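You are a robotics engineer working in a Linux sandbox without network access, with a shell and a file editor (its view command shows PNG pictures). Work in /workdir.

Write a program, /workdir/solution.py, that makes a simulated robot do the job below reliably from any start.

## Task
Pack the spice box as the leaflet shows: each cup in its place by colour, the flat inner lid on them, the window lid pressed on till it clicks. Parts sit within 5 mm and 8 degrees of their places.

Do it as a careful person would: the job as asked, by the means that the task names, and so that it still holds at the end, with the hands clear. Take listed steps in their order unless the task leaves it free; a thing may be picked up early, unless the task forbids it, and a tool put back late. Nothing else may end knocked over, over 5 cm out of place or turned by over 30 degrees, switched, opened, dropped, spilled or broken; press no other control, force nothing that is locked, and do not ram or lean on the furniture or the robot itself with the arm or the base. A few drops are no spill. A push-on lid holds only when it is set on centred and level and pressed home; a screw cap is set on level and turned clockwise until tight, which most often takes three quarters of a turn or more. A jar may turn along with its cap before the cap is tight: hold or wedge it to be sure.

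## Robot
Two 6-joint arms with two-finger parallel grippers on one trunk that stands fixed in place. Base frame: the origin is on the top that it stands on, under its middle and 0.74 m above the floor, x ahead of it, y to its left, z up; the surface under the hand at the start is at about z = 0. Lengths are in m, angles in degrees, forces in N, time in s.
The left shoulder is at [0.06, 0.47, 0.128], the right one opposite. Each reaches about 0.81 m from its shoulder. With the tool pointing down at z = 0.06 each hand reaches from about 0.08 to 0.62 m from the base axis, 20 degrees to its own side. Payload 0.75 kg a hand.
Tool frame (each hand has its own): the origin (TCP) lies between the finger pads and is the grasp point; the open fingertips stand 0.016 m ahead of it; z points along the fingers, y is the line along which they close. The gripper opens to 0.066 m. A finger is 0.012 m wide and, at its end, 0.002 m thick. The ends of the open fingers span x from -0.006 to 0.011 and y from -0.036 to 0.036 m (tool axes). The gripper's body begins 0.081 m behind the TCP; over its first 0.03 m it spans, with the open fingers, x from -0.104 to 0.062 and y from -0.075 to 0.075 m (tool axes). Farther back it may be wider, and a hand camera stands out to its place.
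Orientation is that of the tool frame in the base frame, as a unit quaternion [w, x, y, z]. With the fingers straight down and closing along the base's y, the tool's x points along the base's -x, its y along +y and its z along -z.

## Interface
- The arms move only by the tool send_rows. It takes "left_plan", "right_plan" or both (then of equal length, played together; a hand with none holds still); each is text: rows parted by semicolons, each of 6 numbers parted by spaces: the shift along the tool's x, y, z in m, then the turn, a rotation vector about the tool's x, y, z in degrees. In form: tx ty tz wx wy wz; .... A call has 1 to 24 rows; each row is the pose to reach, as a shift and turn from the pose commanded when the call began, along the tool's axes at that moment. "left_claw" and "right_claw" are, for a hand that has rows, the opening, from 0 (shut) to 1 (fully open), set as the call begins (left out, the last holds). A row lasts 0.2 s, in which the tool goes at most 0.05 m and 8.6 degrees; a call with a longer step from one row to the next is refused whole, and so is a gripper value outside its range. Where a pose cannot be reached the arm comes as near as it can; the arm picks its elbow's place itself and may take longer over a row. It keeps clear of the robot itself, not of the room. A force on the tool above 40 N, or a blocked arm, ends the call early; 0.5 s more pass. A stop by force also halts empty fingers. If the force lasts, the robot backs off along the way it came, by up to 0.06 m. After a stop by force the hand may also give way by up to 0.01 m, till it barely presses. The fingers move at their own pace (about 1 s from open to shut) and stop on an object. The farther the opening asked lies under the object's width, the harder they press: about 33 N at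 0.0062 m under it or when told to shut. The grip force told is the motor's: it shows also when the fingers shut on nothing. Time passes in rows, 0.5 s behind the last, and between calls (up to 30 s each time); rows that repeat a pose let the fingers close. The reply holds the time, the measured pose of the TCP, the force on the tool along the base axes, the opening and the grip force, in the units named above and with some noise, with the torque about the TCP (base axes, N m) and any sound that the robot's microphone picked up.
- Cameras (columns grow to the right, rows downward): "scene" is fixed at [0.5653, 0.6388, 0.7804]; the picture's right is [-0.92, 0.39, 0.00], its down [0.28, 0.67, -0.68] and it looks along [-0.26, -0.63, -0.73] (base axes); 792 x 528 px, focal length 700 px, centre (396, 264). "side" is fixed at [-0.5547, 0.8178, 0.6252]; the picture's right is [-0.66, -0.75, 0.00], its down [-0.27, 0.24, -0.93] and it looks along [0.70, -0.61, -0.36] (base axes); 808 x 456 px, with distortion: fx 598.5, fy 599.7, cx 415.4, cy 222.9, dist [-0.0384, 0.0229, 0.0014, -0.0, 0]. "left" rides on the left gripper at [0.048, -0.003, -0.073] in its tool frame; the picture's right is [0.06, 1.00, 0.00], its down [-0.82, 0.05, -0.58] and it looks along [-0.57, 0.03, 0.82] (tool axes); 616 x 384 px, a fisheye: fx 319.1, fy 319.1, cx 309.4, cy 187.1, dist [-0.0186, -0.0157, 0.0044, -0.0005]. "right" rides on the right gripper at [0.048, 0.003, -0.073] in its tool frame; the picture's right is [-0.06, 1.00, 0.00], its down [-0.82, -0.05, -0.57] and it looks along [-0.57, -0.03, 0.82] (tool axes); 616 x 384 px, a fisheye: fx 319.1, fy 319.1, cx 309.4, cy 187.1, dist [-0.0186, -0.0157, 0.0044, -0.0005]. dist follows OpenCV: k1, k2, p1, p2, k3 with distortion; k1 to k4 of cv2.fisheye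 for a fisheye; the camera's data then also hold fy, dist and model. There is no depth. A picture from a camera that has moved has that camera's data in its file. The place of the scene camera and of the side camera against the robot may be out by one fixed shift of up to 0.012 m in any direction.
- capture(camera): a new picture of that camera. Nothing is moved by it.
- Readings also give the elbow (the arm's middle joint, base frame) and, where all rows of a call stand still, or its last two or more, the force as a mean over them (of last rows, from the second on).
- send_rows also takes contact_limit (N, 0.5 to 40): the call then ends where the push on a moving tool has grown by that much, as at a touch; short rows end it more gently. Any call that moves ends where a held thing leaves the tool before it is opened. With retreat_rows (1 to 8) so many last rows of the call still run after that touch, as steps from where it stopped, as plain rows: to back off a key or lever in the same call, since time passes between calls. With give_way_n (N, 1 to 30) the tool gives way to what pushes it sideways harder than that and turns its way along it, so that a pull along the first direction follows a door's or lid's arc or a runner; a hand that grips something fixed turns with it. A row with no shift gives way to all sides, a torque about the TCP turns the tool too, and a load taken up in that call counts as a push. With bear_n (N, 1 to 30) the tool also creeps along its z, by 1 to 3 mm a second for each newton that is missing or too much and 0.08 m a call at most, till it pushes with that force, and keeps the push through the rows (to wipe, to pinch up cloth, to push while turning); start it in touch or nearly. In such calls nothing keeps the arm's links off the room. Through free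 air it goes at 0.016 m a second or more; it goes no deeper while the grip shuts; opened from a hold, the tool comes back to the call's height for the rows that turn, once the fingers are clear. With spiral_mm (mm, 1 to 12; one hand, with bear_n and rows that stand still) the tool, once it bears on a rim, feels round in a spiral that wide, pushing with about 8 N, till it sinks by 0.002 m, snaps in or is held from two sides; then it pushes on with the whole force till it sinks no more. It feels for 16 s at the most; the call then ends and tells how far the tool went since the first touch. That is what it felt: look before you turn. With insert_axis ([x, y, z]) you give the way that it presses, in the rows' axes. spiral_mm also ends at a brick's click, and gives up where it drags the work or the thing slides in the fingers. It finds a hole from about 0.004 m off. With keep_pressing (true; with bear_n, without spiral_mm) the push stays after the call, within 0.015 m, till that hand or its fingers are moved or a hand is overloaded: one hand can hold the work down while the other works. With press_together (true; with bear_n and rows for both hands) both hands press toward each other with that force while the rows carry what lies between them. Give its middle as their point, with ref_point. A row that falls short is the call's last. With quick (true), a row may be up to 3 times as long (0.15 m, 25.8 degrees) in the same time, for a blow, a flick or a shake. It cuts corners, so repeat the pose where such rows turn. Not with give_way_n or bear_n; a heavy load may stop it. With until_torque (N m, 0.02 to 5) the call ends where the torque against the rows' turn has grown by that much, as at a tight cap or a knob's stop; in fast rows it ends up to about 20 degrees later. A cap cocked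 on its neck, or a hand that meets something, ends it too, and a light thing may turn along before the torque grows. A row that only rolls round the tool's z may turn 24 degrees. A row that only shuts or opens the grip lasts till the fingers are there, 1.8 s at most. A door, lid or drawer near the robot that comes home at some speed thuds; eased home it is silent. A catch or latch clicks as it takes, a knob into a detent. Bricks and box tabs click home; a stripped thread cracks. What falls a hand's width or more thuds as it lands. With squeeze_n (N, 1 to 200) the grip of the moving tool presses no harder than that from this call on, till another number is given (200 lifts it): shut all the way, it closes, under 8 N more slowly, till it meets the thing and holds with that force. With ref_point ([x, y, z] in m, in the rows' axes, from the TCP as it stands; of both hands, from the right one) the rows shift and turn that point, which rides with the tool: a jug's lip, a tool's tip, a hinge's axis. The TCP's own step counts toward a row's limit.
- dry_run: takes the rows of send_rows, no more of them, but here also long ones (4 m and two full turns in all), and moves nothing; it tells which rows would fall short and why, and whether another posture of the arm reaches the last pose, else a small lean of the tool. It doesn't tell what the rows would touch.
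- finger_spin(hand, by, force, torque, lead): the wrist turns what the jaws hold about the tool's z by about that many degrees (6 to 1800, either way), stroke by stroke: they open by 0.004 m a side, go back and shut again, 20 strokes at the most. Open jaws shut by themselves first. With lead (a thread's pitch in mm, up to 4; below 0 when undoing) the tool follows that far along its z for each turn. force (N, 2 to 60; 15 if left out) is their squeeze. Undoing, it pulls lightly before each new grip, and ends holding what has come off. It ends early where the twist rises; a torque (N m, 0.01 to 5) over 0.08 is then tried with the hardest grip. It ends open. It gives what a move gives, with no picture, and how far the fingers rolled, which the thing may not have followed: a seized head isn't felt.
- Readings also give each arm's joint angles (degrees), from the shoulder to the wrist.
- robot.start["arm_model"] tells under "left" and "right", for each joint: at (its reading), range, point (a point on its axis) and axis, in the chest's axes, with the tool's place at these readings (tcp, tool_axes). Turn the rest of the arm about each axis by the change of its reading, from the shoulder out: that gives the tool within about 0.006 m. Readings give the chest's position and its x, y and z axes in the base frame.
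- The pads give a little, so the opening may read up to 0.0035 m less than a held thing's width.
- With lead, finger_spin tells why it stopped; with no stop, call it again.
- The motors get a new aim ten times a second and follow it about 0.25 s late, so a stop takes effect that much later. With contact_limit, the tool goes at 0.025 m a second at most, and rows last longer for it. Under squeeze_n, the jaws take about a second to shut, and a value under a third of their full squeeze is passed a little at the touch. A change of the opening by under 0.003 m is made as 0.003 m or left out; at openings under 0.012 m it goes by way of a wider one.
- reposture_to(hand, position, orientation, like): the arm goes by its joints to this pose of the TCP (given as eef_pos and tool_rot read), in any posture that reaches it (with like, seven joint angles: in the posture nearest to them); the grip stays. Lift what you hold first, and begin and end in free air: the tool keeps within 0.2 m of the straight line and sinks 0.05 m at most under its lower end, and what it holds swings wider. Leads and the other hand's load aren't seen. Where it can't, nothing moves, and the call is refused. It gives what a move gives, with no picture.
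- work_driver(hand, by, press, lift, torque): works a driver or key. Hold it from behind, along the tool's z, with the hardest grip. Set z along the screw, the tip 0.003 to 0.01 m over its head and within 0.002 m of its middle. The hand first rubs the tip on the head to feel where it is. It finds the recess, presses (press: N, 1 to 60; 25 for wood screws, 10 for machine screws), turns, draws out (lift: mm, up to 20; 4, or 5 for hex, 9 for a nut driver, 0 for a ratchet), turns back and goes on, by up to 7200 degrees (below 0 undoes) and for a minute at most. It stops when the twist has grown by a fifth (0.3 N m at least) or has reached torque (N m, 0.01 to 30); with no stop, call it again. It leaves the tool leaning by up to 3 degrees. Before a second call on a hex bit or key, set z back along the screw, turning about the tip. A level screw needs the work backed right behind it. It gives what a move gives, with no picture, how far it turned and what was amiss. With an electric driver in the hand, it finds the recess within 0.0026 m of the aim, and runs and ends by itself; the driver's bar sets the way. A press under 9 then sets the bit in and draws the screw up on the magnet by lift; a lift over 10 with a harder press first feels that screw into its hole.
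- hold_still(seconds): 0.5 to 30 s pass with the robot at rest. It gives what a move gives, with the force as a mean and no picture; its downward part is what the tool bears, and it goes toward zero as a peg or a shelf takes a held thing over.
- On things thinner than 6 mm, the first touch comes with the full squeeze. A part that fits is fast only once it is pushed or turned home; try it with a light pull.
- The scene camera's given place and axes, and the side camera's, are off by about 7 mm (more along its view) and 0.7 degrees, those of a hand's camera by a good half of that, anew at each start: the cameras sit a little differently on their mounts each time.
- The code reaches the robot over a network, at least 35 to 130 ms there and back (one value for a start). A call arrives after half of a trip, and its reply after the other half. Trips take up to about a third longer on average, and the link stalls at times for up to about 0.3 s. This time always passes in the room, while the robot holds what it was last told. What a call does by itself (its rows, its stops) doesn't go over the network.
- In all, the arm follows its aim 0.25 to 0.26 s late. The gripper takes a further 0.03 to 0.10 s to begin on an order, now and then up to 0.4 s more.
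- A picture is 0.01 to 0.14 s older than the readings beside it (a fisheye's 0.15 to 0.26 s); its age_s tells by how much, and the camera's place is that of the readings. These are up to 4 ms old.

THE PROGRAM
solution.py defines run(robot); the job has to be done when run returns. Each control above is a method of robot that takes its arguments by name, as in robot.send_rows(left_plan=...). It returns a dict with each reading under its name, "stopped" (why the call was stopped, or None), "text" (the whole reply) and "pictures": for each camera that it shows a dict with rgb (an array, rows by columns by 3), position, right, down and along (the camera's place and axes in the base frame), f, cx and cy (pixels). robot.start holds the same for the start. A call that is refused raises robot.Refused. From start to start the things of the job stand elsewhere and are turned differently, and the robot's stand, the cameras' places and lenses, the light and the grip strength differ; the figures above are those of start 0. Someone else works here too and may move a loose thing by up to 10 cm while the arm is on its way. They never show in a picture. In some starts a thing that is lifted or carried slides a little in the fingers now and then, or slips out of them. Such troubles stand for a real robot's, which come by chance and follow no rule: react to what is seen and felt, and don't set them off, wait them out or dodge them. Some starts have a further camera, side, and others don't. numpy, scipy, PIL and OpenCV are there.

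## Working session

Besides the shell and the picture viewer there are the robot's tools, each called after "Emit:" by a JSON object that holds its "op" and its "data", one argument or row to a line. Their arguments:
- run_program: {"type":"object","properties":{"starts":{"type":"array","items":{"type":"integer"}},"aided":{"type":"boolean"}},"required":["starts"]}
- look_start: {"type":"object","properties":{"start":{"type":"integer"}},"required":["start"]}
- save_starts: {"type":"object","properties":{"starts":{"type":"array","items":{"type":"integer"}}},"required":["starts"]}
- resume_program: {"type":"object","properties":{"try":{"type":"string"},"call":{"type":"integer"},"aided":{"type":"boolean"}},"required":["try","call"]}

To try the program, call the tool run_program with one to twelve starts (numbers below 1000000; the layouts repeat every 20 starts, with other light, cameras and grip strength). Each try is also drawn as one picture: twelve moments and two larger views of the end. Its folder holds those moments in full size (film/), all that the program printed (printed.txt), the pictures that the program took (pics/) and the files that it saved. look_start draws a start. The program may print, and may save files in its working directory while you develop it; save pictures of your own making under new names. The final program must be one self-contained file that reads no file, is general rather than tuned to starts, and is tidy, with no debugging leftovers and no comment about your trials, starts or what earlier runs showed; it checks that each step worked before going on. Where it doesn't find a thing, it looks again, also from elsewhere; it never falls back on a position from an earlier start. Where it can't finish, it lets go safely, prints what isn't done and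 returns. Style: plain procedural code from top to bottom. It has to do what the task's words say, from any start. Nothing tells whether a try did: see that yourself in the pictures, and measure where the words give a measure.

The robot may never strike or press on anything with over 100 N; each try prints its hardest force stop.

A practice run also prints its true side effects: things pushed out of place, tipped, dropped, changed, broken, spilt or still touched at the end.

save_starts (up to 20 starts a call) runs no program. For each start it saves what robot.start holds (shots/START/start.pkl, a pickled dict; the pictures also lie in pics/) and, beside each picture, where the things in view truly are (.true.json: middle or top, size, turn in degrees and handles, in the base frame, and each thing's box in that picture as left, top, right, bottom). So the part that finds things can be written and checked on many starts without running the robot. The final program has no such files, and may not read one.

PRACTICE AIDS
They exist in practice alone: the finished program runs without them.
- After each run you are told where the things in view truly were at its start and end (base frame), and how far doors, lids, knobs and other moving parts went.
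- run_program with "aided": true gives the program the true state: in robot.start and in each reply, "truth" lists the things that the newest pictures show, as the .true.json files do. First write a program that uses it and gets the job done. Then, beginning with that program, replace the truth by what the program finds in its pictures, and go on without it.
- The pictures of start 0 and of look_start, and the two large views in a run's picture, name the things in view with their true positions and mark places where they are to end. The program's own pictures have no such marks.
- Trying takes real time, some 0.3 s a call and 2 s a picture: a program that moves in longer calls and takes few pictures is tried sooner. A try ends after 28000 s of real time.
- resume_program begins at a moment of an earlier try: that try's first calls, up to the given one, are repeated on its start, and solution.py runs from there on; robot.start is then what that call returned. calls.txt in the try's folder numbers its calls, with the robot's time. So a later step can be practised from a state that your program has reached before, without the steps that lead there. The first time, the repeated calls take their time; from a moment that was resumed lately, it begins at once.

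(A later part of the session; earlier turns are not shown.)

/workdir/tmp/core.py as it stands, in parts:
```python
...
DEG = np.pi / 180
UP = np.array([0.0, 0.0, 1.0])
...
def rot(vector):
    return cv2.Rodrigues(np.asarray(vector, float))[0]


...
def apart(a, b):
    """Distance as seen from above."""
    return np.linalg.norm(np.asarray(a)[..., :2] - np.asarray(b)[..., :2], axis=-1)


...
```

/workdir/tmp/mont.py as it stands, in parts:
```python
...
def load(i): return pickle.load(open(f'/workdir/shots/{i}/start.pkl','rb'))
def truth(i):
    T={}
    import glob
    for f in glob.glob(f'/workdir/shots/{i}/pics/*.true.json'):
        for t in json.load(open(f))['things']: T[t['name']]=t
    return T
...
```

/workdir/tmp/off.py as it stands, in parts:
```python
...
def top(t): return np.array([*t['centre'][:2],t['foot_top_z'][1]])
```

View /workdir/tmp/l.png

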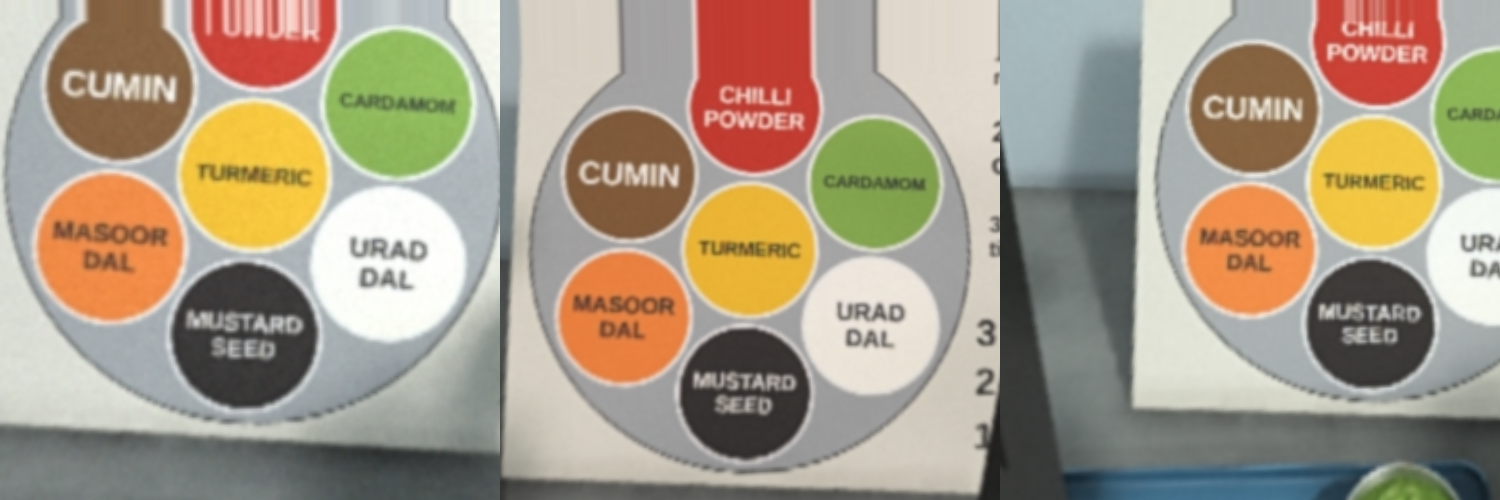

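```bash
cd /workdir; cat build.sh; wc -l src/*; cat src/10_head.py src/20_arm.py
```

```text
#!/bin/bash
# usage: build.sh [extra files appended]
cd /workdir; cat src/[0-8]*.py > tmp/core.py; cat src/[0-8]*.py "$@" > solution.py; python3 -m py_compile solution.py
   35 src/10_head.py
  113 src/20_arm.py
  227 src/30_eye.py
   62 src/40_move.py
  437 total
"""Pack the spice box: seven cups as the leaflet shows them, the inner lid, the window lid.

Everything in the job is round, so the hand cameras find each thing by its rims. The same rims
calibrate the arms. A hand's pose is that of the point between its fingertips; a thing's place is
the middle of its top. Lengths are in metres, angles in radians.
"""
import cv2
import numpy as np
from scipy.ndimage import gaussian_filter1d, maximum_filter
from scipy.optimize import least_squares, linear_sum_assignment
from scipy.spatial.transform import Rotation

DEG = np.pi / 180
UP = np.array([0.0, 0.0, 1.0])

# The robot.
JOINTS = [0, 1, 3, 4, 5, 6]
FULL_OPENING = 0.066
TIPS = np.array([0.0025, 0.0, 0.016])
FINGER_EDGES = [((-0.0254, 0.0058, -0.056), (-0.0065, 0.0004, -0.004), 14),
                ((-0.0035, 0.0, 0.0), (0.0035, 0.0, 0.0), 6),
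                ((0.0056, 0.0032, -0.003), (0.0122, 0.0178, -0.036), 12)]
FINGER_OUTLINE = np.array([[-0.036, 0.009, -0.086], [-0.005, 0.0, 0.0], [0.005, 0.0, 0.0], [0.005, 0.002, 0.0],
                           [0.0135, 0.021, -0.043], [0.0135, 0.2, -0.043], [-0.036, 0.2, -0.086]])
# How far the joints, the arm's foot and the hand may be from where the motors read them.
ERROR_SPREAD = np.r_[np.array([1, 0.7, 0.7, 3, 3, 3]) * DEG, [0.006] * 3, [0.003] * 3, [0.3 * DEG] * 3]
# How far each joint trails its command: when it turns backward, and when it turns forward.
JOINT_LAG = np.array([[-0.18, -0.9, -0.55, -0.25, -0.25, -0.2], [0.18, 0.45, 0.55, 0.25, 0.25, 0.2]]) * DEG

# The things. A ring is (radius, height from the thing's top, how it looks).
CUP_RADIUS, CUP_HEIGHT = 0.028, 0.036
BOX_INSIDE, BOX_HEIGHT, BOX_FLOOR = 0.088, 0.048, 0.002
TRAY_FLOOR, BOARD_TOP = 0.004, 0.008
CUP = [(0.02735, 0.0, "bright")]
JOINT_STEP = np.array([0.03, 0.04, 0.05, 0.08, 0.08, 0.15]) * DEG


# ---------------------------------------------------------------- geometry

def unit(v):
    return v / np.linalg.norm(v, axis=-1, keepdims=True)


def rot(vector):
    return cv2.Rodrigues(np.asarray(vector, float))[0]


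def turn_between(start, end):
    return Rotation.from_matrix(end @ start.T).as_rotvec()


def squared_up(matrix):
    return Rotation.from_matrix(matrix).as_matrix()


def heading(angle):
    return np.stack([np.cos(angle), np.sin(angle), np.zeros_like(angle)], -1)


def bearing(v):
    return np.arctan2(v[1], v[0])


def wrapped(angle):
    return (angle + np.pi) % (2 * np.pi) - np.pi


def at_height(point, z):
    return np.array([point[0], point[1], z])


def apart(a, b):
    """Distance as seen from above."""
    return np.linalg.norm(np.asarray(a)[..., :2] - np.asarray(b)[..., :2], axis=-1)


def pointing_down(yaw, lean=0.0):
    """Axes of a hand whose camera faces yaw, with the fingertips leaning that way by lean."""
    return rot(UP * yaw) @ rot([0.0, np.pi - lean, 0.0])


# ---------------------------------------------------------------- the arms

def read_pose(arm, q):
    """The hand's pose at joint angles q as the motors read it, and its Jacobian."""
    turn, shift, axes, points = np.eye(3), arm["chest"], [], []
    for axis, point, angle in zip(arm["axes"], arm["points"], q - arm["zero"]):
        axes.append(turn @ axis)
        points.append(turn @ point + shift)
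        turn = turn @ rot(axis * angle)
        shift = points[-1] - turn @ point
    place = turn @ arm["tips"] + shift
    jacobian = np.hstack([np.cross(axes, place - np.array(points)), axes]).T
    return place, turn @ arm["tool"], jacobian


def error_basis(axes, jacobian):
    """How each of an arm's errors shifts and turns its hand."""
    eye, zero = np.eye(3), np.zeros((3, 3))
    return np.hstack([jacobian, np.block([[eye, axes, zero], [zero, zero, axes]])])


def true_pose(arm, q=None):
    place, axes, jacobian = read_pose(arm, arm["q"] if q is None else q)
    twist = error_basis(axes, jacobian) @ arm["errors"]
    return place + twist[:3], rot(twist[3:]) @ axes, jacobian


def joints_for(arm, place, axes, q, model=true_pose):
    """Joint angles near q for a pose, and by how much they miss it."""
    for _ in range(40):
        now, now_axes, jacobian = model(arm, q)
        miss = np.r_[place - now, turn_between(now_axes, axes)]
        if np.linalg.norm(miss) < 1e-5:
            break
        step = np.linalg.solve(jacobian.T @ jacobian + 1e-5 * np.eye(6), jacobian.T @ miss)
        q = q + step / max(1.0, np.abs(step).max() / 0.3)
    return q, np.linalg.norm(miss)


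def camera_axes(picture):
    return squared_up(np.stack([picture["right"], picture["down"], picture["along"]], 1))


def new_arm(robot, name):
    start, model = robot.start, robot.start["arm_model"][name]
    tool = squared_up(np.array(model["tool_axes"]).T)
    arm = {"robot": robot, "name": name, "tool": tool, "tips": model["tcp"] + tool @ TIPS,
           "chest": np.array(start[name + "_eef_pos"]) - model["tcp"],
           "axes": unit(np.array(model["axis"])[JOINTS]), "points": np.array(model["point"])[JOINTS],
           "zero": np.array(model["at"])[JOINTS] * DEG, "range": np.array(model["range"])[JOINTS] * DEG,
           "errors": np.zeros(len(ERROR_SPREAD)), "lag": JOINT_LAG.copy(),
           "opening": start[name + "_opening"], "held": None}
    arm["q"] = arm["command"] = arm["zero"]
    place, axes, _ = read_pose(arm, arm["q"])
    picture = start["pictures"].get(name) or robot.capture(camera=name)["pictures"][name]
    arm["lens"] = {key: picture[key] for key in ("f", "fy", "cx", "cy", "dist")}
    arm["read mount"] = arm["mount"] = (axes.T @ (picture["position"] - place), axes.T @ camera_axes(picture))
    return arm


def take_reading(arm, reply):
    w, x, y, z = reply[arm["name"] + "_tool_rot"]
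    axes = Rotation.from_quat([x, y, z, w]).as_matrix()
    place = reply[arm["name"] + "_eef_pos"] + axes @ TIPS
    rough = np.array(reply[arm["name"] + "_joint angles"])[JOINTS] * DEG
    arm["q"] = joints_for(arm, place, axes, rough, read_pose)[0]
    arm["opening"] = reply[arm["name"] + "_opening"]
```

```bash
cd /workdir; cat src/30_eye.py src/40_move.py; cat tmp/off.py; cat tmp/exp2.py
```

```text
# ---------------------------------------------------------------- the hand cameras

def project(lens, points):
    """Fisheye pixels of points given in the camera's axes."""
    x, y, z = np.moveaxis(points, -1, 0)
    off_axis = np.sqrt(x * x + y * y) + 1e-9
    angle = np.arctan2(off_axis, z)
    scale = angle * np.polyval(np.r_[lens["dist"][::-1], 1.0], np.minimum(angle * angle, 2.5)) / off_axis
    return np.stack([lens["f"] * scale * x + lens["cx"], lens["fy"] * scale * y + lens["cy"]], -1)


def pixels(view, points):
    return project(view["arm"]["lens"], (points - view["eye"]) @ view["eye axes"])


def sample(image, where):
    return cv2.remap(image, where.astype(np.float32), None, cv2.INTER_LINEAR, borderMode=cv2.BORDER_REPLICATE)


def clear_of_fingers(arm, size):
    """1 where a picture shows the room, 0 on the fingers and outside the lens."""
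    mask = np.zeros(size, np.uint8)
    lens = arm["lens"]
    cv2.circle(mask, (int(lens["cx"]), int(lens["cy"])), int(1.04 * lens["f"]), 1, -1)
    outline = np.linspace(FINGER_OUTLINE, np.roll(FINGER_OUTLINE, -1, 0), 12, axis=1).reshape(-1, 3)
    for side in (-1, 1):
        points = (outline + [0, arm["opening"] / 2, 0]) * [1, side, 1]
        cv2.fillPoly(mask, [project(lens, (points - arm["mount"][0]) @ arm["mount"][1]).astype(np.int32)], 0)
    return cv2.erode(mask, np.ones((9, 9), np.uint8), borderValue=0).astype(np.float32)


def place_view(view):
    """Work out where a picture was taken from, by the latest calibration."""
    arm = view["arm"]
    view["hand"], view["hand axes"], _ = true_pose(arm, view["q"])
    view["eye"] = view["hand"] + view["hand axes"] @ arm["mount"][0]
    view["eye axes"] = view["hand axes"] @ arm["mount"][1]
    return view


def look(arm):
    """Take a picture. Its darkest channel is kept as "steel": bare metal is bright there, colours are dark."""
    picture = arm["robot"].capture(camera=arm["name"])["pictures"][arm["name"]]
    axes = camera_axes(picture) @ arm["read mount"][1].T
    q = joints_for(arm, read_pose(arm, arm["q"])[0], axes, arm["q"], read_pose)[0]
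    rgb = cv2.GaussianBlur(np.asarray(picture["rgb"], np.float32), (0, 0), 0.6)
    return place_view({"arm": arm, "q": q, "rgb": rgb, "steel": rgb.min(2),
                       "clear": clear_of_fingers(arm, rgb.shape[:2])})


def find_line(image, where, along, kind, reach):
    """Search across each of some pixels for a line or an edge: its pixel, its normal and its strength."""
    along = unit(along)
    normal = np.stack([along[:, 1], -along[:, 0]], 1)
    steps = np.arange(-reach - 5, reach + 5.01, 0.125)
    profile = np.mean([sample(image, (where + k * along)[:, None] + normal[:, None] * steps[:, None])
                       for k in (-1.5, -0.5, 0.5, 1.5)], 0).astype(float)
    slope = gaussian_filter1d(profile, 8, axis=1, order=1) * 8
    ridge = -np.gradient(slope, axis=1) * 12
    response = {"bright": ridge, "dark": -ridge, "rise": slope, "fall": -slope,
                "any": np.hypot(slope, np.maximum(ridge, 0))}[kind][:, 40:-40]
    best = response.argmax(1)
    strength = response.max(1) * (best > 0) * (best < response.shape[1] - 1)
    return where + normal * steps[40 + best][:, None], normal, strength


def calibrate_mount(arm, views):
    """Find where the camera sits on the hand from the outline of the open fingers."""
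    image = np.mean([view["rgb"].mean(2) for view in views], 0)
    one = np.vstack([np.linspace(a, b, n) for a, b, n in FINGER_EDGES]) + [0, arm["opening"] / 2, 0]
    way = np.vstack([np.tile(np.subtract(b, a), (n, 1)) for a, b, n in FINGER_EDGES])
    points, ways = np.vstack([one, one * [1, -1, 1]]), np.vstack([way, way * [-1, 1, -1]])
    place, axes = arm["read mount"]

    def seen(x, what):
        return project(arm["lens"], (what - place - x[:3]) @ rot(x[3:]) @ axes)

    x = np.zeros(6)
    normal = find_line(image, seen(x, points), seen(x, points + 0.01 * ways) - seen(x, points), "rise", 1)[1]
    shifts = np.mgrid[-16:17, -12:13, -20:21].reshape(3, -1).T * 0.001
    soft = cv2.GaussianBlur(np.sqrt(image), (0, 0), 1.5)
    scores = []
    for some in np.array_split(shifts, 8):
        where = seen(x, points - some[:, None])
        scores.extend(np.tanh((sample(soft, where + 2 * normal) - sample(soft, where - 2 * normal)) / 2).mean(1))
    x[:3] = shifts[np.argmax(scores)]
    for reach in (4, 2):
        where = seen(x, points)
        found, normal, _ = find_line(image, where, seen(x, points + 0.01 * ways) - where, "rise", reach)
        fit = least_squares(lambda x: np.r_[((seen(x, points) - found) * normal).sum(1), x[3:] / 0.007], x,
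                            x_scale=1e-3, loss="soft_l1", f_scale=0.5)
        x = fit.x
    arm["mount"] = (place + x[:3], rot(x[3:]) @ axes)
    for view in views:
        place_view(view)["clear"] = clear_of_fingers(arm, image.shape)
    return np.median(np.abs(fit.fun)) < 0.5


def ring_score(view, grid, cell, radius, kind):
    """For each point of a level grid, how well a ring about it shows in the picture."""
    where = pixels(view, grid)
    top = cv2.GaussianBlur(np.sqrt(sample(view["steel"], where)), (0, 0), 1.0)
    clear = sample(view["clear"], where)
    half = int(radius / cell + 3)
    v, u = np.mgrid[-half:half + 1, -half:half + 1]
    angle = np.arctan2(v, u)
    ring = np.exp(-2 * (np.hypot(u, v) - radius / cell) ** 2)

    def round_ring(image, weight):
        kernel = (ring * weight / ring.sum()).astype(np.float32)
        return cv2.filter2D(image, -1, kernel, borderType=cv2.BORDER_CONSTANT)

    if kind in ("bright", "dark"):
        xx, yy, xy = (cv2.Sobel(top, -1, a, b) / 4 for a, b in ((2, 0), (0, 2), (1, 1)))
        a, b, angle = yy - xx, -2 * xy, 2 * angle
    else:
        a, b = cv2.Sobel(top, -1, 1, 0) / 8, cv2.Sobel(top, -1, 0, 1) / 8
    size = np.hypot(a, b) + 1e-6
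    if kind == "any":
        a, b, angle = (a * a - b * b) / size, 2 * a * b / size, 2 * angle
    weight = clear / (size + 0.06) * (-1 if kind in ("dark", "fall") else 1)
    agreement = round_ring(a * weight, np.cos(angle)) + round_ring(b * weight, np.sin(angle))
    return agreement / np.maximum(round_ring(clear, 1.0), 0.55)


def candidates(view, rings, near, span, depth, count):
    """The likeliest places of a level thing within span of near and within depth of its height."""
    height = max(view["eye"][2] - near[2], 0.06)
    cell = 1.5 * np.linalg.norm(view["eye"] - near) / view["arm"]["lens"]["f"]
    widest = max(ring[0] for ring in rings)
    steps = np.arange(-span - widest - 3 * cell, span + widest + 3 * cell, cell)
    grid = np.stack(np.broadcast_arrays(steps[None], steps[:, None], 0.0), -1) + near
    levels = int(round(depth * widest / (cell * height)))
    heights = np.arange(-levels, levels + 1) * cell * height / widest
    scores = np.array([np.mean([ring_score(view, grid + UP * (dz + z), cell, radius, kind)
                                for radius, z, kind in rings], 0) for dz in heights])
    best = scores.max(0) * (apart(grid, near) <= span + cell)
    rows, columns = np.nonzero((best == maximum_filter(best, 7)) & (best > 0.15))
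    order = np.argsort(-best[rows, columns])[:count]
    return [grid[r, c] + UP * heights[scores[:, r, c].argmax()] for r, c in zip(rows[order], columns[order])]


def fit_rings(view, rings, centre, axis=UP, slack=(0.01, 3 * DEG), reaches=(4, 2.5, 2)):
    """Fit a thing's place and axis to its rings. slack tells how far height and axis may be from those given.

    "match" is the share of the rings in sight that lie on a line in the picture, "sight" the share in sight.
    """
    counts = [int(30 + 1100 * ring[0]) for ring in rings]
    angles = np.concatenate([np.linspace(0, 2 * np.pi, n, endpoint=False) for n in counts])
    radii, heights, kinds = (np.repeat(column, counts) for column in zip(*rings))
    upright = rot(np.cross(UP, axis))
    points = (heading(angles) * radii[:, None] + UP * heights[:, None]) @ upright.T
    onward = points + 1e-4 * heading(angles - np.pi / 2) @ upright.T
    prior = 1 / np.array([0.02, 0.02, slack[0], slack[1], slack[1]]) ** 2

    def seen(x, what=points):
        return pixels(view, centre + x[:3] + what @ rot([x[3], x[4], 0.0]).T)

    x = np.zeros(5)
    found, normal, strength = np.zeros((len(points), 2)), np.zeros((len(points), 2)), np.zeros(len(points))
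    for reach in reaches:
        where = seen(x)
        along = seen(x, onward) - where
        clear = sample(view["clear"], where[None])[0] > 0.99
        for kind in set(kinds):
            these = kinds == kind
            found[these], normal[these], strength[these] = find_line(view["steel"], where[these], along[these],
                                                                     kind, reach)
        trust = clear * np.clip(strength / 3, 0, 1)
        for _ in range(4):
            where = seen(x)
            miss = ((found - where) * normal).sum(1)
            jacobian = np.stack([((seen(x + step) - where) * normal).sum(1) for step in np.eye(5) * 1e-5], 1) / 1e-5
            weighted = jacobian.T * trust / (1 + (4 * miss / reach) ** 2)
            x = x + np.linalg.solve(weighted @ jacobian + np.diag(prior), weighted @ miss - prior * x)
    good = (trust > 0.25) & (np.abs(miss) < 0.8)
    return {"centre": centre + x[:3], "axis": rot([x[3], x[4], 0.0]) @ upright @ UP,
            "match": good.sum() / max(clear.sum(), 1), "sight": clear.mean()}


def disc_colour(view, centre, radius, axes=np.eye(3)):
    """Median colour of a disc, or None if little of it is in sight."""
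    k = np.arange(120)
    where = pixels(view, centre + (heading(2.4 * k) * radius * np.sqrt(k / 120)[:, None]) @ axes.T)[None]
    clear = sample(view["clear"], where)[0] > 0.5
    return np.median(sample(view["rgb"], where)[0][clear], 0) if clear.mean() > 0.3 else None


def calibrate_arms(arms, sightings):
    """Find the arms' errors that bring all sightings of each thing to one place, level and at its height."""
    sites = sorted({s["site"] for s in sightings if s["site"]})
    size = len(ERROR_SPREAD)
    prior = np.r_[np.tile(ERROR_SPREAD, len(arms)), np.full(2 * len(sites), 10.0)] ** -2.0
    x = np.r_[np.concatenate([arm["errors"] for arm in arms]), np.zeros(2 * len(sites))]
    for leeway in (1e4, 10, 4, 2, 2, 2):
        matrix, vector = np.diag(prior), -prior * x
        for s in sightings:
            first = size * [arm["name"] for arm in arms].index(s["arm"])
            twist = s["basis"] @ x[first:first + size]
            lever, axis = s["vectors"] @ rot(twist[3:]).T
            miss = np.r_[UP * s["height"] - s["hand"] - twist[:3] - lever, -axis[:2]]
            jacobian = np.zeros((5, len(x)))
            jacobian[:3, first:first + size] = s["basis"][:3] + np.cross(s["basis"][3:].T, lever).T
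            jacobian[3:, first:first + size] = np.cross(s["basis"][3:].T, axis).T[:2]
            weight = 1 / s["spread"] ** 2
            if s["site"]:
                k = size * len(arms) + 2 * sites.index(s["site"])
                miss[:2] += x[k:k + 2]
                jacobian[:2, k:k + 2] = -np.eye(2)
            else:
                weight[:2] = 0
            weighted = jacobian.T * weight / (1 + weight * miss ** 2 / leeway ** 2)
            matrix, vector = matrix + weighted @ jacobian, vector + weighted @ miss
        x = x + np.linalg.solve(matrix, vector)
    for k, arm in enumerate(arms):
        arm["errors"] = x[k * size:(k + 1) * size]


def sighting(view, fit, height, tilt_spread, site=None):
    """What calibrate_arms needs to know of a thing that was seen standing level at a known height."""
    hand, axes, jacobian = read_pose(view["arm"], view["q"])
    vectors = np.array([fit["centre"] - view["hand"], fit["axis"]]) @ view["hand axes"] @ axes.T
    spread = 0.0007 + 0.015 * np.sum((fit["centre"] - view["eye"]) ** 2)
    return {"arm": view["arm"]["name"], "site": site, "hand": hand, "vectors": vectors, "height": height,
            "basis": error_basis(axes, jacobian), "spread": np.r_[[spread] * 3, [tilt_spread] * 2] / fit["sight"]}


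# ---------------------------------------------------------------- moving

def send(arm, commands, opening=None, **options):
    """Play joint commands as rows. Returns the last reply; after a stop the remaining rows are dropped."""
    name = arm["name"]
    if opening is not None:
        options[name + "_claw"] = float(np.clip(opening / FULL_OPENING, 0, 1))
    for first in range(0, len(commands), 24):
        place, axes, _ = read_pose(arm, arm["command"])
        rows = []
        for q in commands[first:first + 24]:
            to, to_axes, _ = read_pose(arm, q)
            shift = to - to_axes @ TIPS - place + axes @ TIPS
            rows.append(" ".join("%.5f" % v for v in np.r_[shift @ axes, turn_between(axes, to_axes) @ axes / DEG]))
        reply = arm["robot"].send_rows(**{name + "_plan": "; ".join(rows)}, **options)
        take_reading(arm, reply)
        arm["command"] = q
        if reply["stopped"]:
            break
    return reply


def facing(arm, place, axes):
    """A hand's yaw, counted on from straight ahead of its shoulder as the wrist has to turn."""
    ahead = bearing(place - arm["points"][0])
    return ahead + wrapped(bearing(axes[:, 1]) - np.pi / 2 - ahead)


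def joint_path(arm, waypoints, axes, speed):
    """Joint angles, row by row, that take the hand through waypoints, starting and ending gently."""
    start, start_axes, _ = true_pose(arm)
    corners = np.vstack([start, waypoints])
    lengths = np.r_[0, np.cumsum(np.linalg.norm(np.diff(corners, axis=0), axis=1) + 1e-9)]
    swing = facing(arm, corners[-1], axes) - facing(arm, start, start_axes)
    tip = turn_between(start_axes, rot(-UP * swing) @ axes)
    rows = int(np.ceil(1.5 * max(lengths[-1] / (0.2 * speed), (abs(swing) + np.linalg.norm(tip)) / (7 * DEG))))
    path = [arm["q"]]
    for u in np.arange(1, rows + 1) / rows:
        s = u * u * (3 - 2 * u)
        place = np.array([np.interp(s * lengths[-1], lengths, column) for column in corners.T])
        path.append(joints_for(arm, place, rot(UP * swing * s) @ rot(tip * s) @ start_axes, path[-1])[0])
    return path[1:]


def move(arm, waypoints, axes, speed=0.15, free=True):
    """Move the hand, leading each joint by as much as it will trail. Free moves refine that lead."""
    path = joint_path(arm, waypoints, axes, speed)
    joints = np.arange(6)
    lead, mark, way = arm["command"] - arm["q"], arm["q"], np.zeros(6, int)
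    moved = np.zeros(6, bool)
    commands = []
    for q in path:
        going = np.abs(q - mark) > JOINT_STEP
        way, mark, moved = np.where(going, q > mark, way), np.where(going, q, mark), moved | going
        lead = np.where(going, arm["lag"][way, joints], lead)
        commands.append(mark + lead)
    reply = send(arm, commands + commands[-1:])
    if free and not reply["stopped"]:
        arm["lag"][way, joints] += moved * np.clip(0.7 * (mark - arm["q"]), -0.3 * DEG, 0.3 * DEG)
    return reply
import sys; sys.path.insert(0,'/workdir/tmp')
from mont import mont,save,load,truth,pickle
from geo import draw,circ
import core; from core import *
np.set_printoptions(suppress=True,linewidth=200)
class Fake:
    def __init__(s,start): s.start=start
    def capture(s,camera): return {'pictures':{camera:s.pic}}
def old_views(f):
    L=pickle.load(open(f'/workdir/runs/{f}/log.pkl','rb')); rb=Fake(L[0][1]); arms={h:new_arm(rb,h) for h in('left','right')}; V={'left':[],'right':[]}
    for e in L:
        if e[0]=='cap' and e[1] in V: take_reading(arms[e[1]],e[3]); rb.pic=e[2]; V[e[1]].append(look(arms[e[1]])); V[e[1]][-1]['truth']={t['name']:t for t in e[3].get('truth',[])}
    return arms,V,{t['name']:t for t in L[0][1]['truth']}
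def top(t): return np.array([*t['centre'][:2],t['foot_top_z'][1]])

def run(robot):
    import pickle
    L,R=new_arm(robot,'left'),new_arm(robot,'right'); LOG=[]
    move(L,[[.3,.35,.2]],pointing_down(0))
    move(R,[[.3,-.1,.16]],pointing_down(0))
    def step(d,n=1,hold=0,tag=''):
        c=R['command']; r=send(R,[c+d*DEG*min(1,(k+1)/n) for k in range(n+hold)]); LOG.append((tag,R['command'],R['q'],np.array(r['right_joint angles'])[JOINTS]*DEG,r['right_ft_force'],r['right_torque'],r['time'],read_pose(R,R['q'])[0]-read_pose(R,R['command'])[0]))
    u=np.array([1,1,-1,1,1,1.])
    for k in range(22): step(u*.1,tag='+.1')
    for k in range(24): step(-u*.1,tag='-.1')
    for k in range(4): step(-u*.5,1,tag='-.5/1')
    for k in range(4): step(-u*.5,5,tag='-.5/5')
    for n in (1,3,8):
        for k in range(2):
            step(u*2,n,tag='+2/%d'%n); step(-u*2,n,tag='-2/%d'%n)
    for k in range(4):
        step(u*2*(-1)**k,3,tag='pre')
        c=R['command']; r=send(R,[c+u*DEG*np.array([.4,1.2,.9,.5,.5,.5])*(-1)**(j//2)*(1-j//2/11) for j in range(24)]); step(0*u,tag='dither')
    pickle.dump(LOG,open('log.pkl','wb'))
```

View /workdir/start0/pics/000_scene.png

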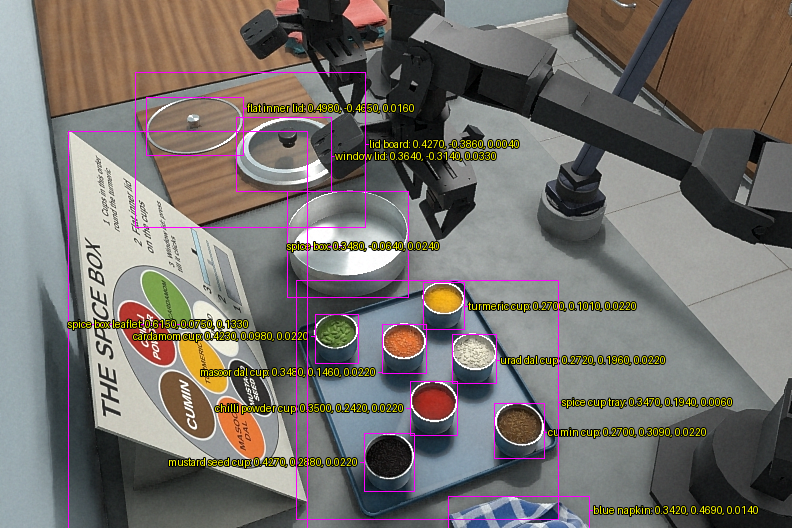

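```bash
cd /workdir; cat tmp/mont.py; ls runs tmp; python3 -c "
import sys; sys.path.insert(0,'tmp')
from mont import *
for t in (truth(0).values() if isinstance(truth(0),dict) else truth(0)): print(t)
s=load(0); print(s['arm_model']['left'])
"
```

```text
import pickle,cv2,numpy as np,json,sys
def load(i): return pickle.load(open(f'/workdir/shots/{i}/start.pkl','rb'))
def truth(i):
    T={}
    import glob
    for f in glob.glob(f'/workdir/shots/{i}/pics/*.true.json'):
        for t in json.load(open(f))['things']: T[t['name']]=t
    return T
def mont(ims,cols,w):
    h=max(int(im.shape[0]*w/im.shape[1]) for im in ims)
    rows=(len(ims)+cols-1)//cols
    M=np.zeros((rows*h,cols*w,3),np.uint8)
    for k,im in enumerate(ims):
        hh=int(im.shape[0]*w/im.shape[1])
        M[(k//cols)*h:(k//cols)*h+hh,(k%cols)*w:(k%cols+1)*w]=cv2.resize(im,(w,hh),interpolation=cv2.INTER_AREA if w<im.shape[1] else cv2.INTER_CUBIC)
    return M
def save(n,im): cv2.imwrite(n,im[...,::-1])
if __name__=='__main__':
    for j in range(0,20,4):
        save(f'tmp/sc{j}.png',mont([load(i)['pictures']['scene']['rgb'] for i in range(j,j+4)],2,792))
    for i in range(20):
        s=load(i);T=truth(i)
        print(i,{c:(p['rgb'].shape[:2],p.get('model'),p['f']) for c,p in s['pictures'].items()},s['pictures']['scene']['position'])
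        for n in ['spice box','flat inner lid','window lid','spice cup tray','lid board','spice box leaflet','turmeric cup']:
            t=T[n];print('   ',n,t['centre'],t['size'],t['yaw'],t['foot_top_z'])
        print('   ',[n for n in T if 'cup' not in n and 'lid' not in n and 'spice' not in n])
runs:
002_start0
003_start21
003_start43
003_start8
004_start8
005_start8

tmp:
a.py
an.pkl
an.py
core.py
exp1.py
exp2.py
fing.py
geo.py
kin.py
l.png
mont.py
off.py
ring.py
rv.pkl
sc0.png
sc12.png
sc16.png
sc4.png
sc8.png
shape.py
{'name': 'spice box', 'centre': [0.348, -0.064, 0.024], 'size': [0.179, 0.179, 0.048], 'yaw': -91.0, 'tilt': 0, 'foot_top_z': [0.0, 0.048], 'box': [52, -22, 225, 157]}
{'name': 'turmeric cup', 'centre': [0.27, 0.101, 0.022], 'size': [0.056, 0.056, 0.036], 'yaw': 89.0, 'tilt': 0, 'foot_top_z': [0.004, 0.04], 'box': [247, -36, 316, 27]}
{'name': 'chilli powder cup', 'centre': [0.35, 0.242, 0.022], 'size': [0.056, 0.056, 0.036], 'yaw': 89.0, 'tilt': 0, 'foot_top_z': [0.004, 0.04], 'box': [395, 58, 460, 123]}
{'name': 'cardamom cup', 'centre': [0.423, 0.098, 0.022], 'size': [0.056, 0.056, 0.036], 'yaw': 89.0, 'tilt': 0, 'foot_top_z': [0.004, 0.04], 'box': [249, 114, 305, 174]}
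{'name': 'urad dal cup', 'centre': [0.272, 0.196, 0.022], 'size': [0.056, 0.056, 0.036], 'yaw': 89.0, 'tilt': 0, 'foot_top_z': [0.004, 0.04], 'box': [356, -28, 430, 40]}
{'name': 'mustard seed cup', 'centre': [0.427, 0.288, 0.022], 'size': [0.056, 0.056, 0.036], 'yaw': 89.0, 'tilt': 0, 'foot_top_z': [0.004, 0.04], 'box': [435, 131, 475, 154]}
{'name': 'masoor dal cup', 'centre': [0.348, 0.146, 0.022], 'size': [0.056, 0.056, 0.036], 'yaw': 89.0, 'tilt': 0, 'foot_top_z': [0.004, 0.04], 'box': [300, 48, 363, 110]}
{'name': 'cumin cup', 'centre': [0.27, 0.309, 0.022], 'size': [0.056, 0.056, 0.036], 'yaw': -167.0, 'tilt': 0, 'foot_top_z': [0.004, 0.04], 'box': [459, -11, 534, 64]}
{'name': 'flat inner lid', 'centre': [0.498, -0.465, 0.016], 'size': [0.171, 0.171, 0.016], 'yaw': 94.0, 'tilt': 0, 'foot_top_z': [0.008, 0.025], 'box': [-22, 126, 29, 187]}
{'name': 'window lid', 'centre': [0.364, -0.314, 0.033], 'size': [0.186, 0.186, 0.049], 'yaw': 94.0, 'tilt': 0, 'foot_top_z': [0.008, 0.057], 'box': [-23, 18, 77, 165]}
{'name': 'spice cup tray', 'centre': [0.347, 0.194, 0.006], 'size': [0.285, 0.25, 0.012], 'yaw': -91.0, 'tilt': 0, 'foot_top_z': [0.0, 0.012], 'box': [222, -52, 543, 187]}
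{'name': 'lid board', 'centre': [0.427, -0.386, 0.004], 'size': [0.345, 0.31, 0.008], 'yaw': -86.0, 'tilt': 0, 'foot_top_z': [0.0, 0.008], 'box': [-37, 3, 105, 187]}
{'name': 'spice box leaflet', 'centre': [0.615, 0.075, 0.133], 'size': [0.42, 0.193, 0.265], 'yaw': -92.0, 'tilt': 0, 'foot_top_z': [0.0, 0.265], 'box': [79, 195, 453, 443]}
{'name': 'blue napkin', 'centre': [0.342, 0.469, 0.014], 'corners': [[0.259, 0.407, 0.003], [0.386, 0.363, 0.004], [0.378, 0.568, 0.008], [0.25, 0.551, 0.001]], 'top_z': 0.044, 'own_corners': [[0.364, 0.5, 0.001], [0.417, 0.448, 0.002], [0.39, 0.417, 0.009], [0.25, 0.551, 0.001]], 'lies_open': 0.33, 'box': [483, 2, 629, 171]}
{'at': [51.38, 13.95, 0.0, 67.37, -0.01, 99.66, 50.97], 'range': [[-175.0, 175.0], [-104.0, 70.0], [0.0, 0.0], [2.0, 178.0], [-175.0, 175.0], [-105.0, 126.0], [-175.0, 175.0]], 'point': [[0.06, 0.47, -0.048], [0.06, 0.47, 0.0], [0.06, 0.47, 0.0], [0.1412, 0.3683, 0.2768], [0.2646, 0.2139, 0.307], [0.3263, 0.1366, 0.3221], [0.3252, 0.138, 0.2174]], 'axis': [[0.0, 0.0, -1.0], [0.7813, 0.6242, 0.0], [0.0, 0.0, 0.0], [0.7813, 0.6242, 0.0], [-0.617, 0.7724, -0.1509], [0.7813, 0.6242, 0.0002], [0.0106, -0.0136, 0.9999]], 'slides': [False, False, False, False, False, False, False], 'tcp': [0.3243, 0.1393, 0.1224], 'tool_axes': [[-0.9999, 0.0063, 0.0099], [0.0064, 0.9999, 0.0135], [-0.0098, 0.0135, -0.9999]]}
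```

```bash
cd /workdir; cat > tmp/a.py <<'E'
from off import *
Y=[]
for i in range(20):
    T=truth(i); cups=np.array([top(t) for n,t in T.items() if n.endswith('cup')]); box=top(T['spice box']); tr=T['spice cup tray']
    g=np.stack(np.broadcast_arrays(np.arange(.08,.26,.005)[:,None],np.arange(-.09,.091,.005)[None],0),-1).reshape(-1,3)
    room=np.min([apart(g,box)-.0895,apart(g[:,None],cups).min(1)-.07,apart(g,[0,0])-.05],0)-.028
    ok=(apart(g,[.06,.47])<.545)&(apart(g,[.06,-.47])<.545)
    p=g[np.argmax(np.where(ok,room,-1))]
    d=np.abs((p-top(tr))@rot(UP*tr['yaw']*DEG))[:2]-np.array(tr['size'][:2])/2
    Y.append([T[n]['yaw'] for n in('spice box','spice box leaflet','spice cup tray','lid board')])
    print(i,Y[-1],len(cups),p[:2].round(3),'room %.3f tray %.3f'%(room[ok].max(),np.linalg.norm(np.maximum(d,0))-.028),'Rreach cups',np.sort(apart(cups,[.06,-.47]))[:2].round(2),'Lfar',apart(cups,[.06,.47]).max().round(2),'box',apart(box,[.06,-.47]).round(2),[(n,t['centre'][:2]) for n,t in T.items() if not any(k in n for k in('cup','lid','spice','napkin'))])
print(np.corrcoef(np.array(Y).T).round(2),np.std(Y,0),np.mean(Y,0))
E
cd tmp; python3 a.py
```

```text
0 [-91.0, -92.0, -91.0, -86.0] 7 [ 0.145 -0.065] room 0.081 tray 0.112 Rreach cups [0.61 0.67] Lfar 0.52 box 0.5 []
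1 [-90.0, -90.0, -88.0, -90.0] 7 [ 0.135 -0.065] room 0.072 tray 0.113 Rreach cups [0.62 0.68] Lfar 0.52 box 0.48 []
2 [-179.0, -90.0, -90.0, -88.0] 7 [ 0.14  -0.065] room 0.073 tray 0.147 Rreach cups [0.65 0.7 ] Lfar 0.44 box 0.52 [('folded red t-shirt', [0.112, -0.669]), ('folded teal t-shirt', [0.115, -0.665])]
3 [175.0, -90.0, -94.0, -90.0] 7 [0.13 0.02] room 0.054 tray 0.057 Rreach cups [0.62 0.67] Lfar 0.5 box 0.46 []
4 [-90.0, -90.0, -90.0, -89.0] 7 [ 0.11 -0.07] room 0.052 tray 0.152 Rreach cups [0.64 0.69] Lfar 0.45 box 0.5 [('folded red t-shirt', [0.112, -0.669]), ('folded teal t-shirt', [0.115, -0.665])]
5 [-5.0, -90.0, -91.0, -93.0] 7 [ 0.13  -0.065] room 0.066 tray 0.071 Rreach cups [0.56 0.61] Lfar 0.54 box 0.43 []
6 [177.0, -89.0, -86.0, -94.0] 7 [ 0.17 -0.06] room 0.102 tray 0.107 Rreach cups [0.62 0.7 ] Lfar 0.52 box 0.52 []
7 [-92.0, -90.0, -90.0, -92.0] 7 [ 0.14  -0.065] room 0.073 tray 0.109 Rreach cups [0.6  0.67] Lfar 0.52 box 0.49 []
8 [-179.0, -90.0, -89.0, -96.0] 7 [ 0.14  -0.065] room 0.076 tray 0.109 Rreach cups [0.58 0.66] Lfar 0.57 box 0.46 []
9 [-86.0, -91.0, -86.0, -89.0] 7 [ 0.11 -0.07] room 0.050 tray 0.085 Rreach cups [0.56 0.63] Lfar 0.52 box 0.41 []
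10 [-87.0, -89.0, -94.0, -89.0] 7 [ 0.12 -0.07] room 0.061 tray 0.164 Rreach cups [0.65 0.7 ] Lfar 0.46 box 0.5 [('folded red t-shirt', [0.112, -0.669]), ('folded teal t-shirt', [0.115, -0.665])]
11 [-91.0, -89.0, -88.0, -90.0] 7 [ 0.135 -0.065] room 0.072 tray 0.117 Rreach cups [0.61 0.68] Lfar 0.51 box 0.48 []
12 [-91.0, -90.0, -86.0, -90.0] 7 [0.13  0.055] room 0.062 tray 0.064 Rreach cups [0.65 0.72] Lfar 0.46 box 0.51 [('folded red t-shirt', [0.112, -0.669]), ('folded teal t-shirt', [0.115, -0.665])]
13 [-85.0, -89.0, -94.0, -91.0] 7 [ 0.12  -0.065] room 0.058 tray 0.065 Rreach cups [0.56 0.6 ] Lfar 0.51 box 0.42 []
14 [-87.0, -90.0, -86.0, -90.0] 7 [ 0.14  -0.065] room 0.076 tray 0.149 Rreach cups [0.65 0.72] Lfar 0.5 box 0.52 []
15 [-90.0, -88.0, -89.0, -93.0] 7 [ 0.14  -0.065] room 0.073 tray 0.166 Rreach cups [0.67 0.73] Lfar 0.47 box 0.52 []
16 [4.0, -87.0, -89.0, -85.0] 7 [ 0.15  -0.065] room 0.085 tray 0.116 Rreach cups [0.62 0.69] Lfar 0.51 box 0.5 []
17 [-94.0, -89.0, -91.0, -90.0] 7 [ 0.14  -0.065] room 0.076 tray 0.156 Rreach cups [0.65 0.71] Lfar 0.48 box 0.53 []
18 [-90.0, -90.0, -92.0, -90.0] 7 [ 0.11 -0.07] room 0.052 tray 0.064 Rreach cups [0.54 0.6 ] Lfar 0.53 box 0.41 []
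19 [-88.0, -88.0, -95.0, -95.0] 7 [ 0.14 -0.06] room 0.074 tray 0.110 Rreach cups [0.61 0.66] Lfar 0.51 box 0.49 []
[[ 1.    0.16 -0.02 -0.05]
 [ 0.16  1.   -0.18 -0.17]
 [-0.02 -0.18  1.    0.06]
 [-0.05 -0.17  0.06  1.  ]] [89.12602033  1.07121426  2.78343313  2.67394839] [-62.95 -89.55 -89.95 -90.5 ]
```

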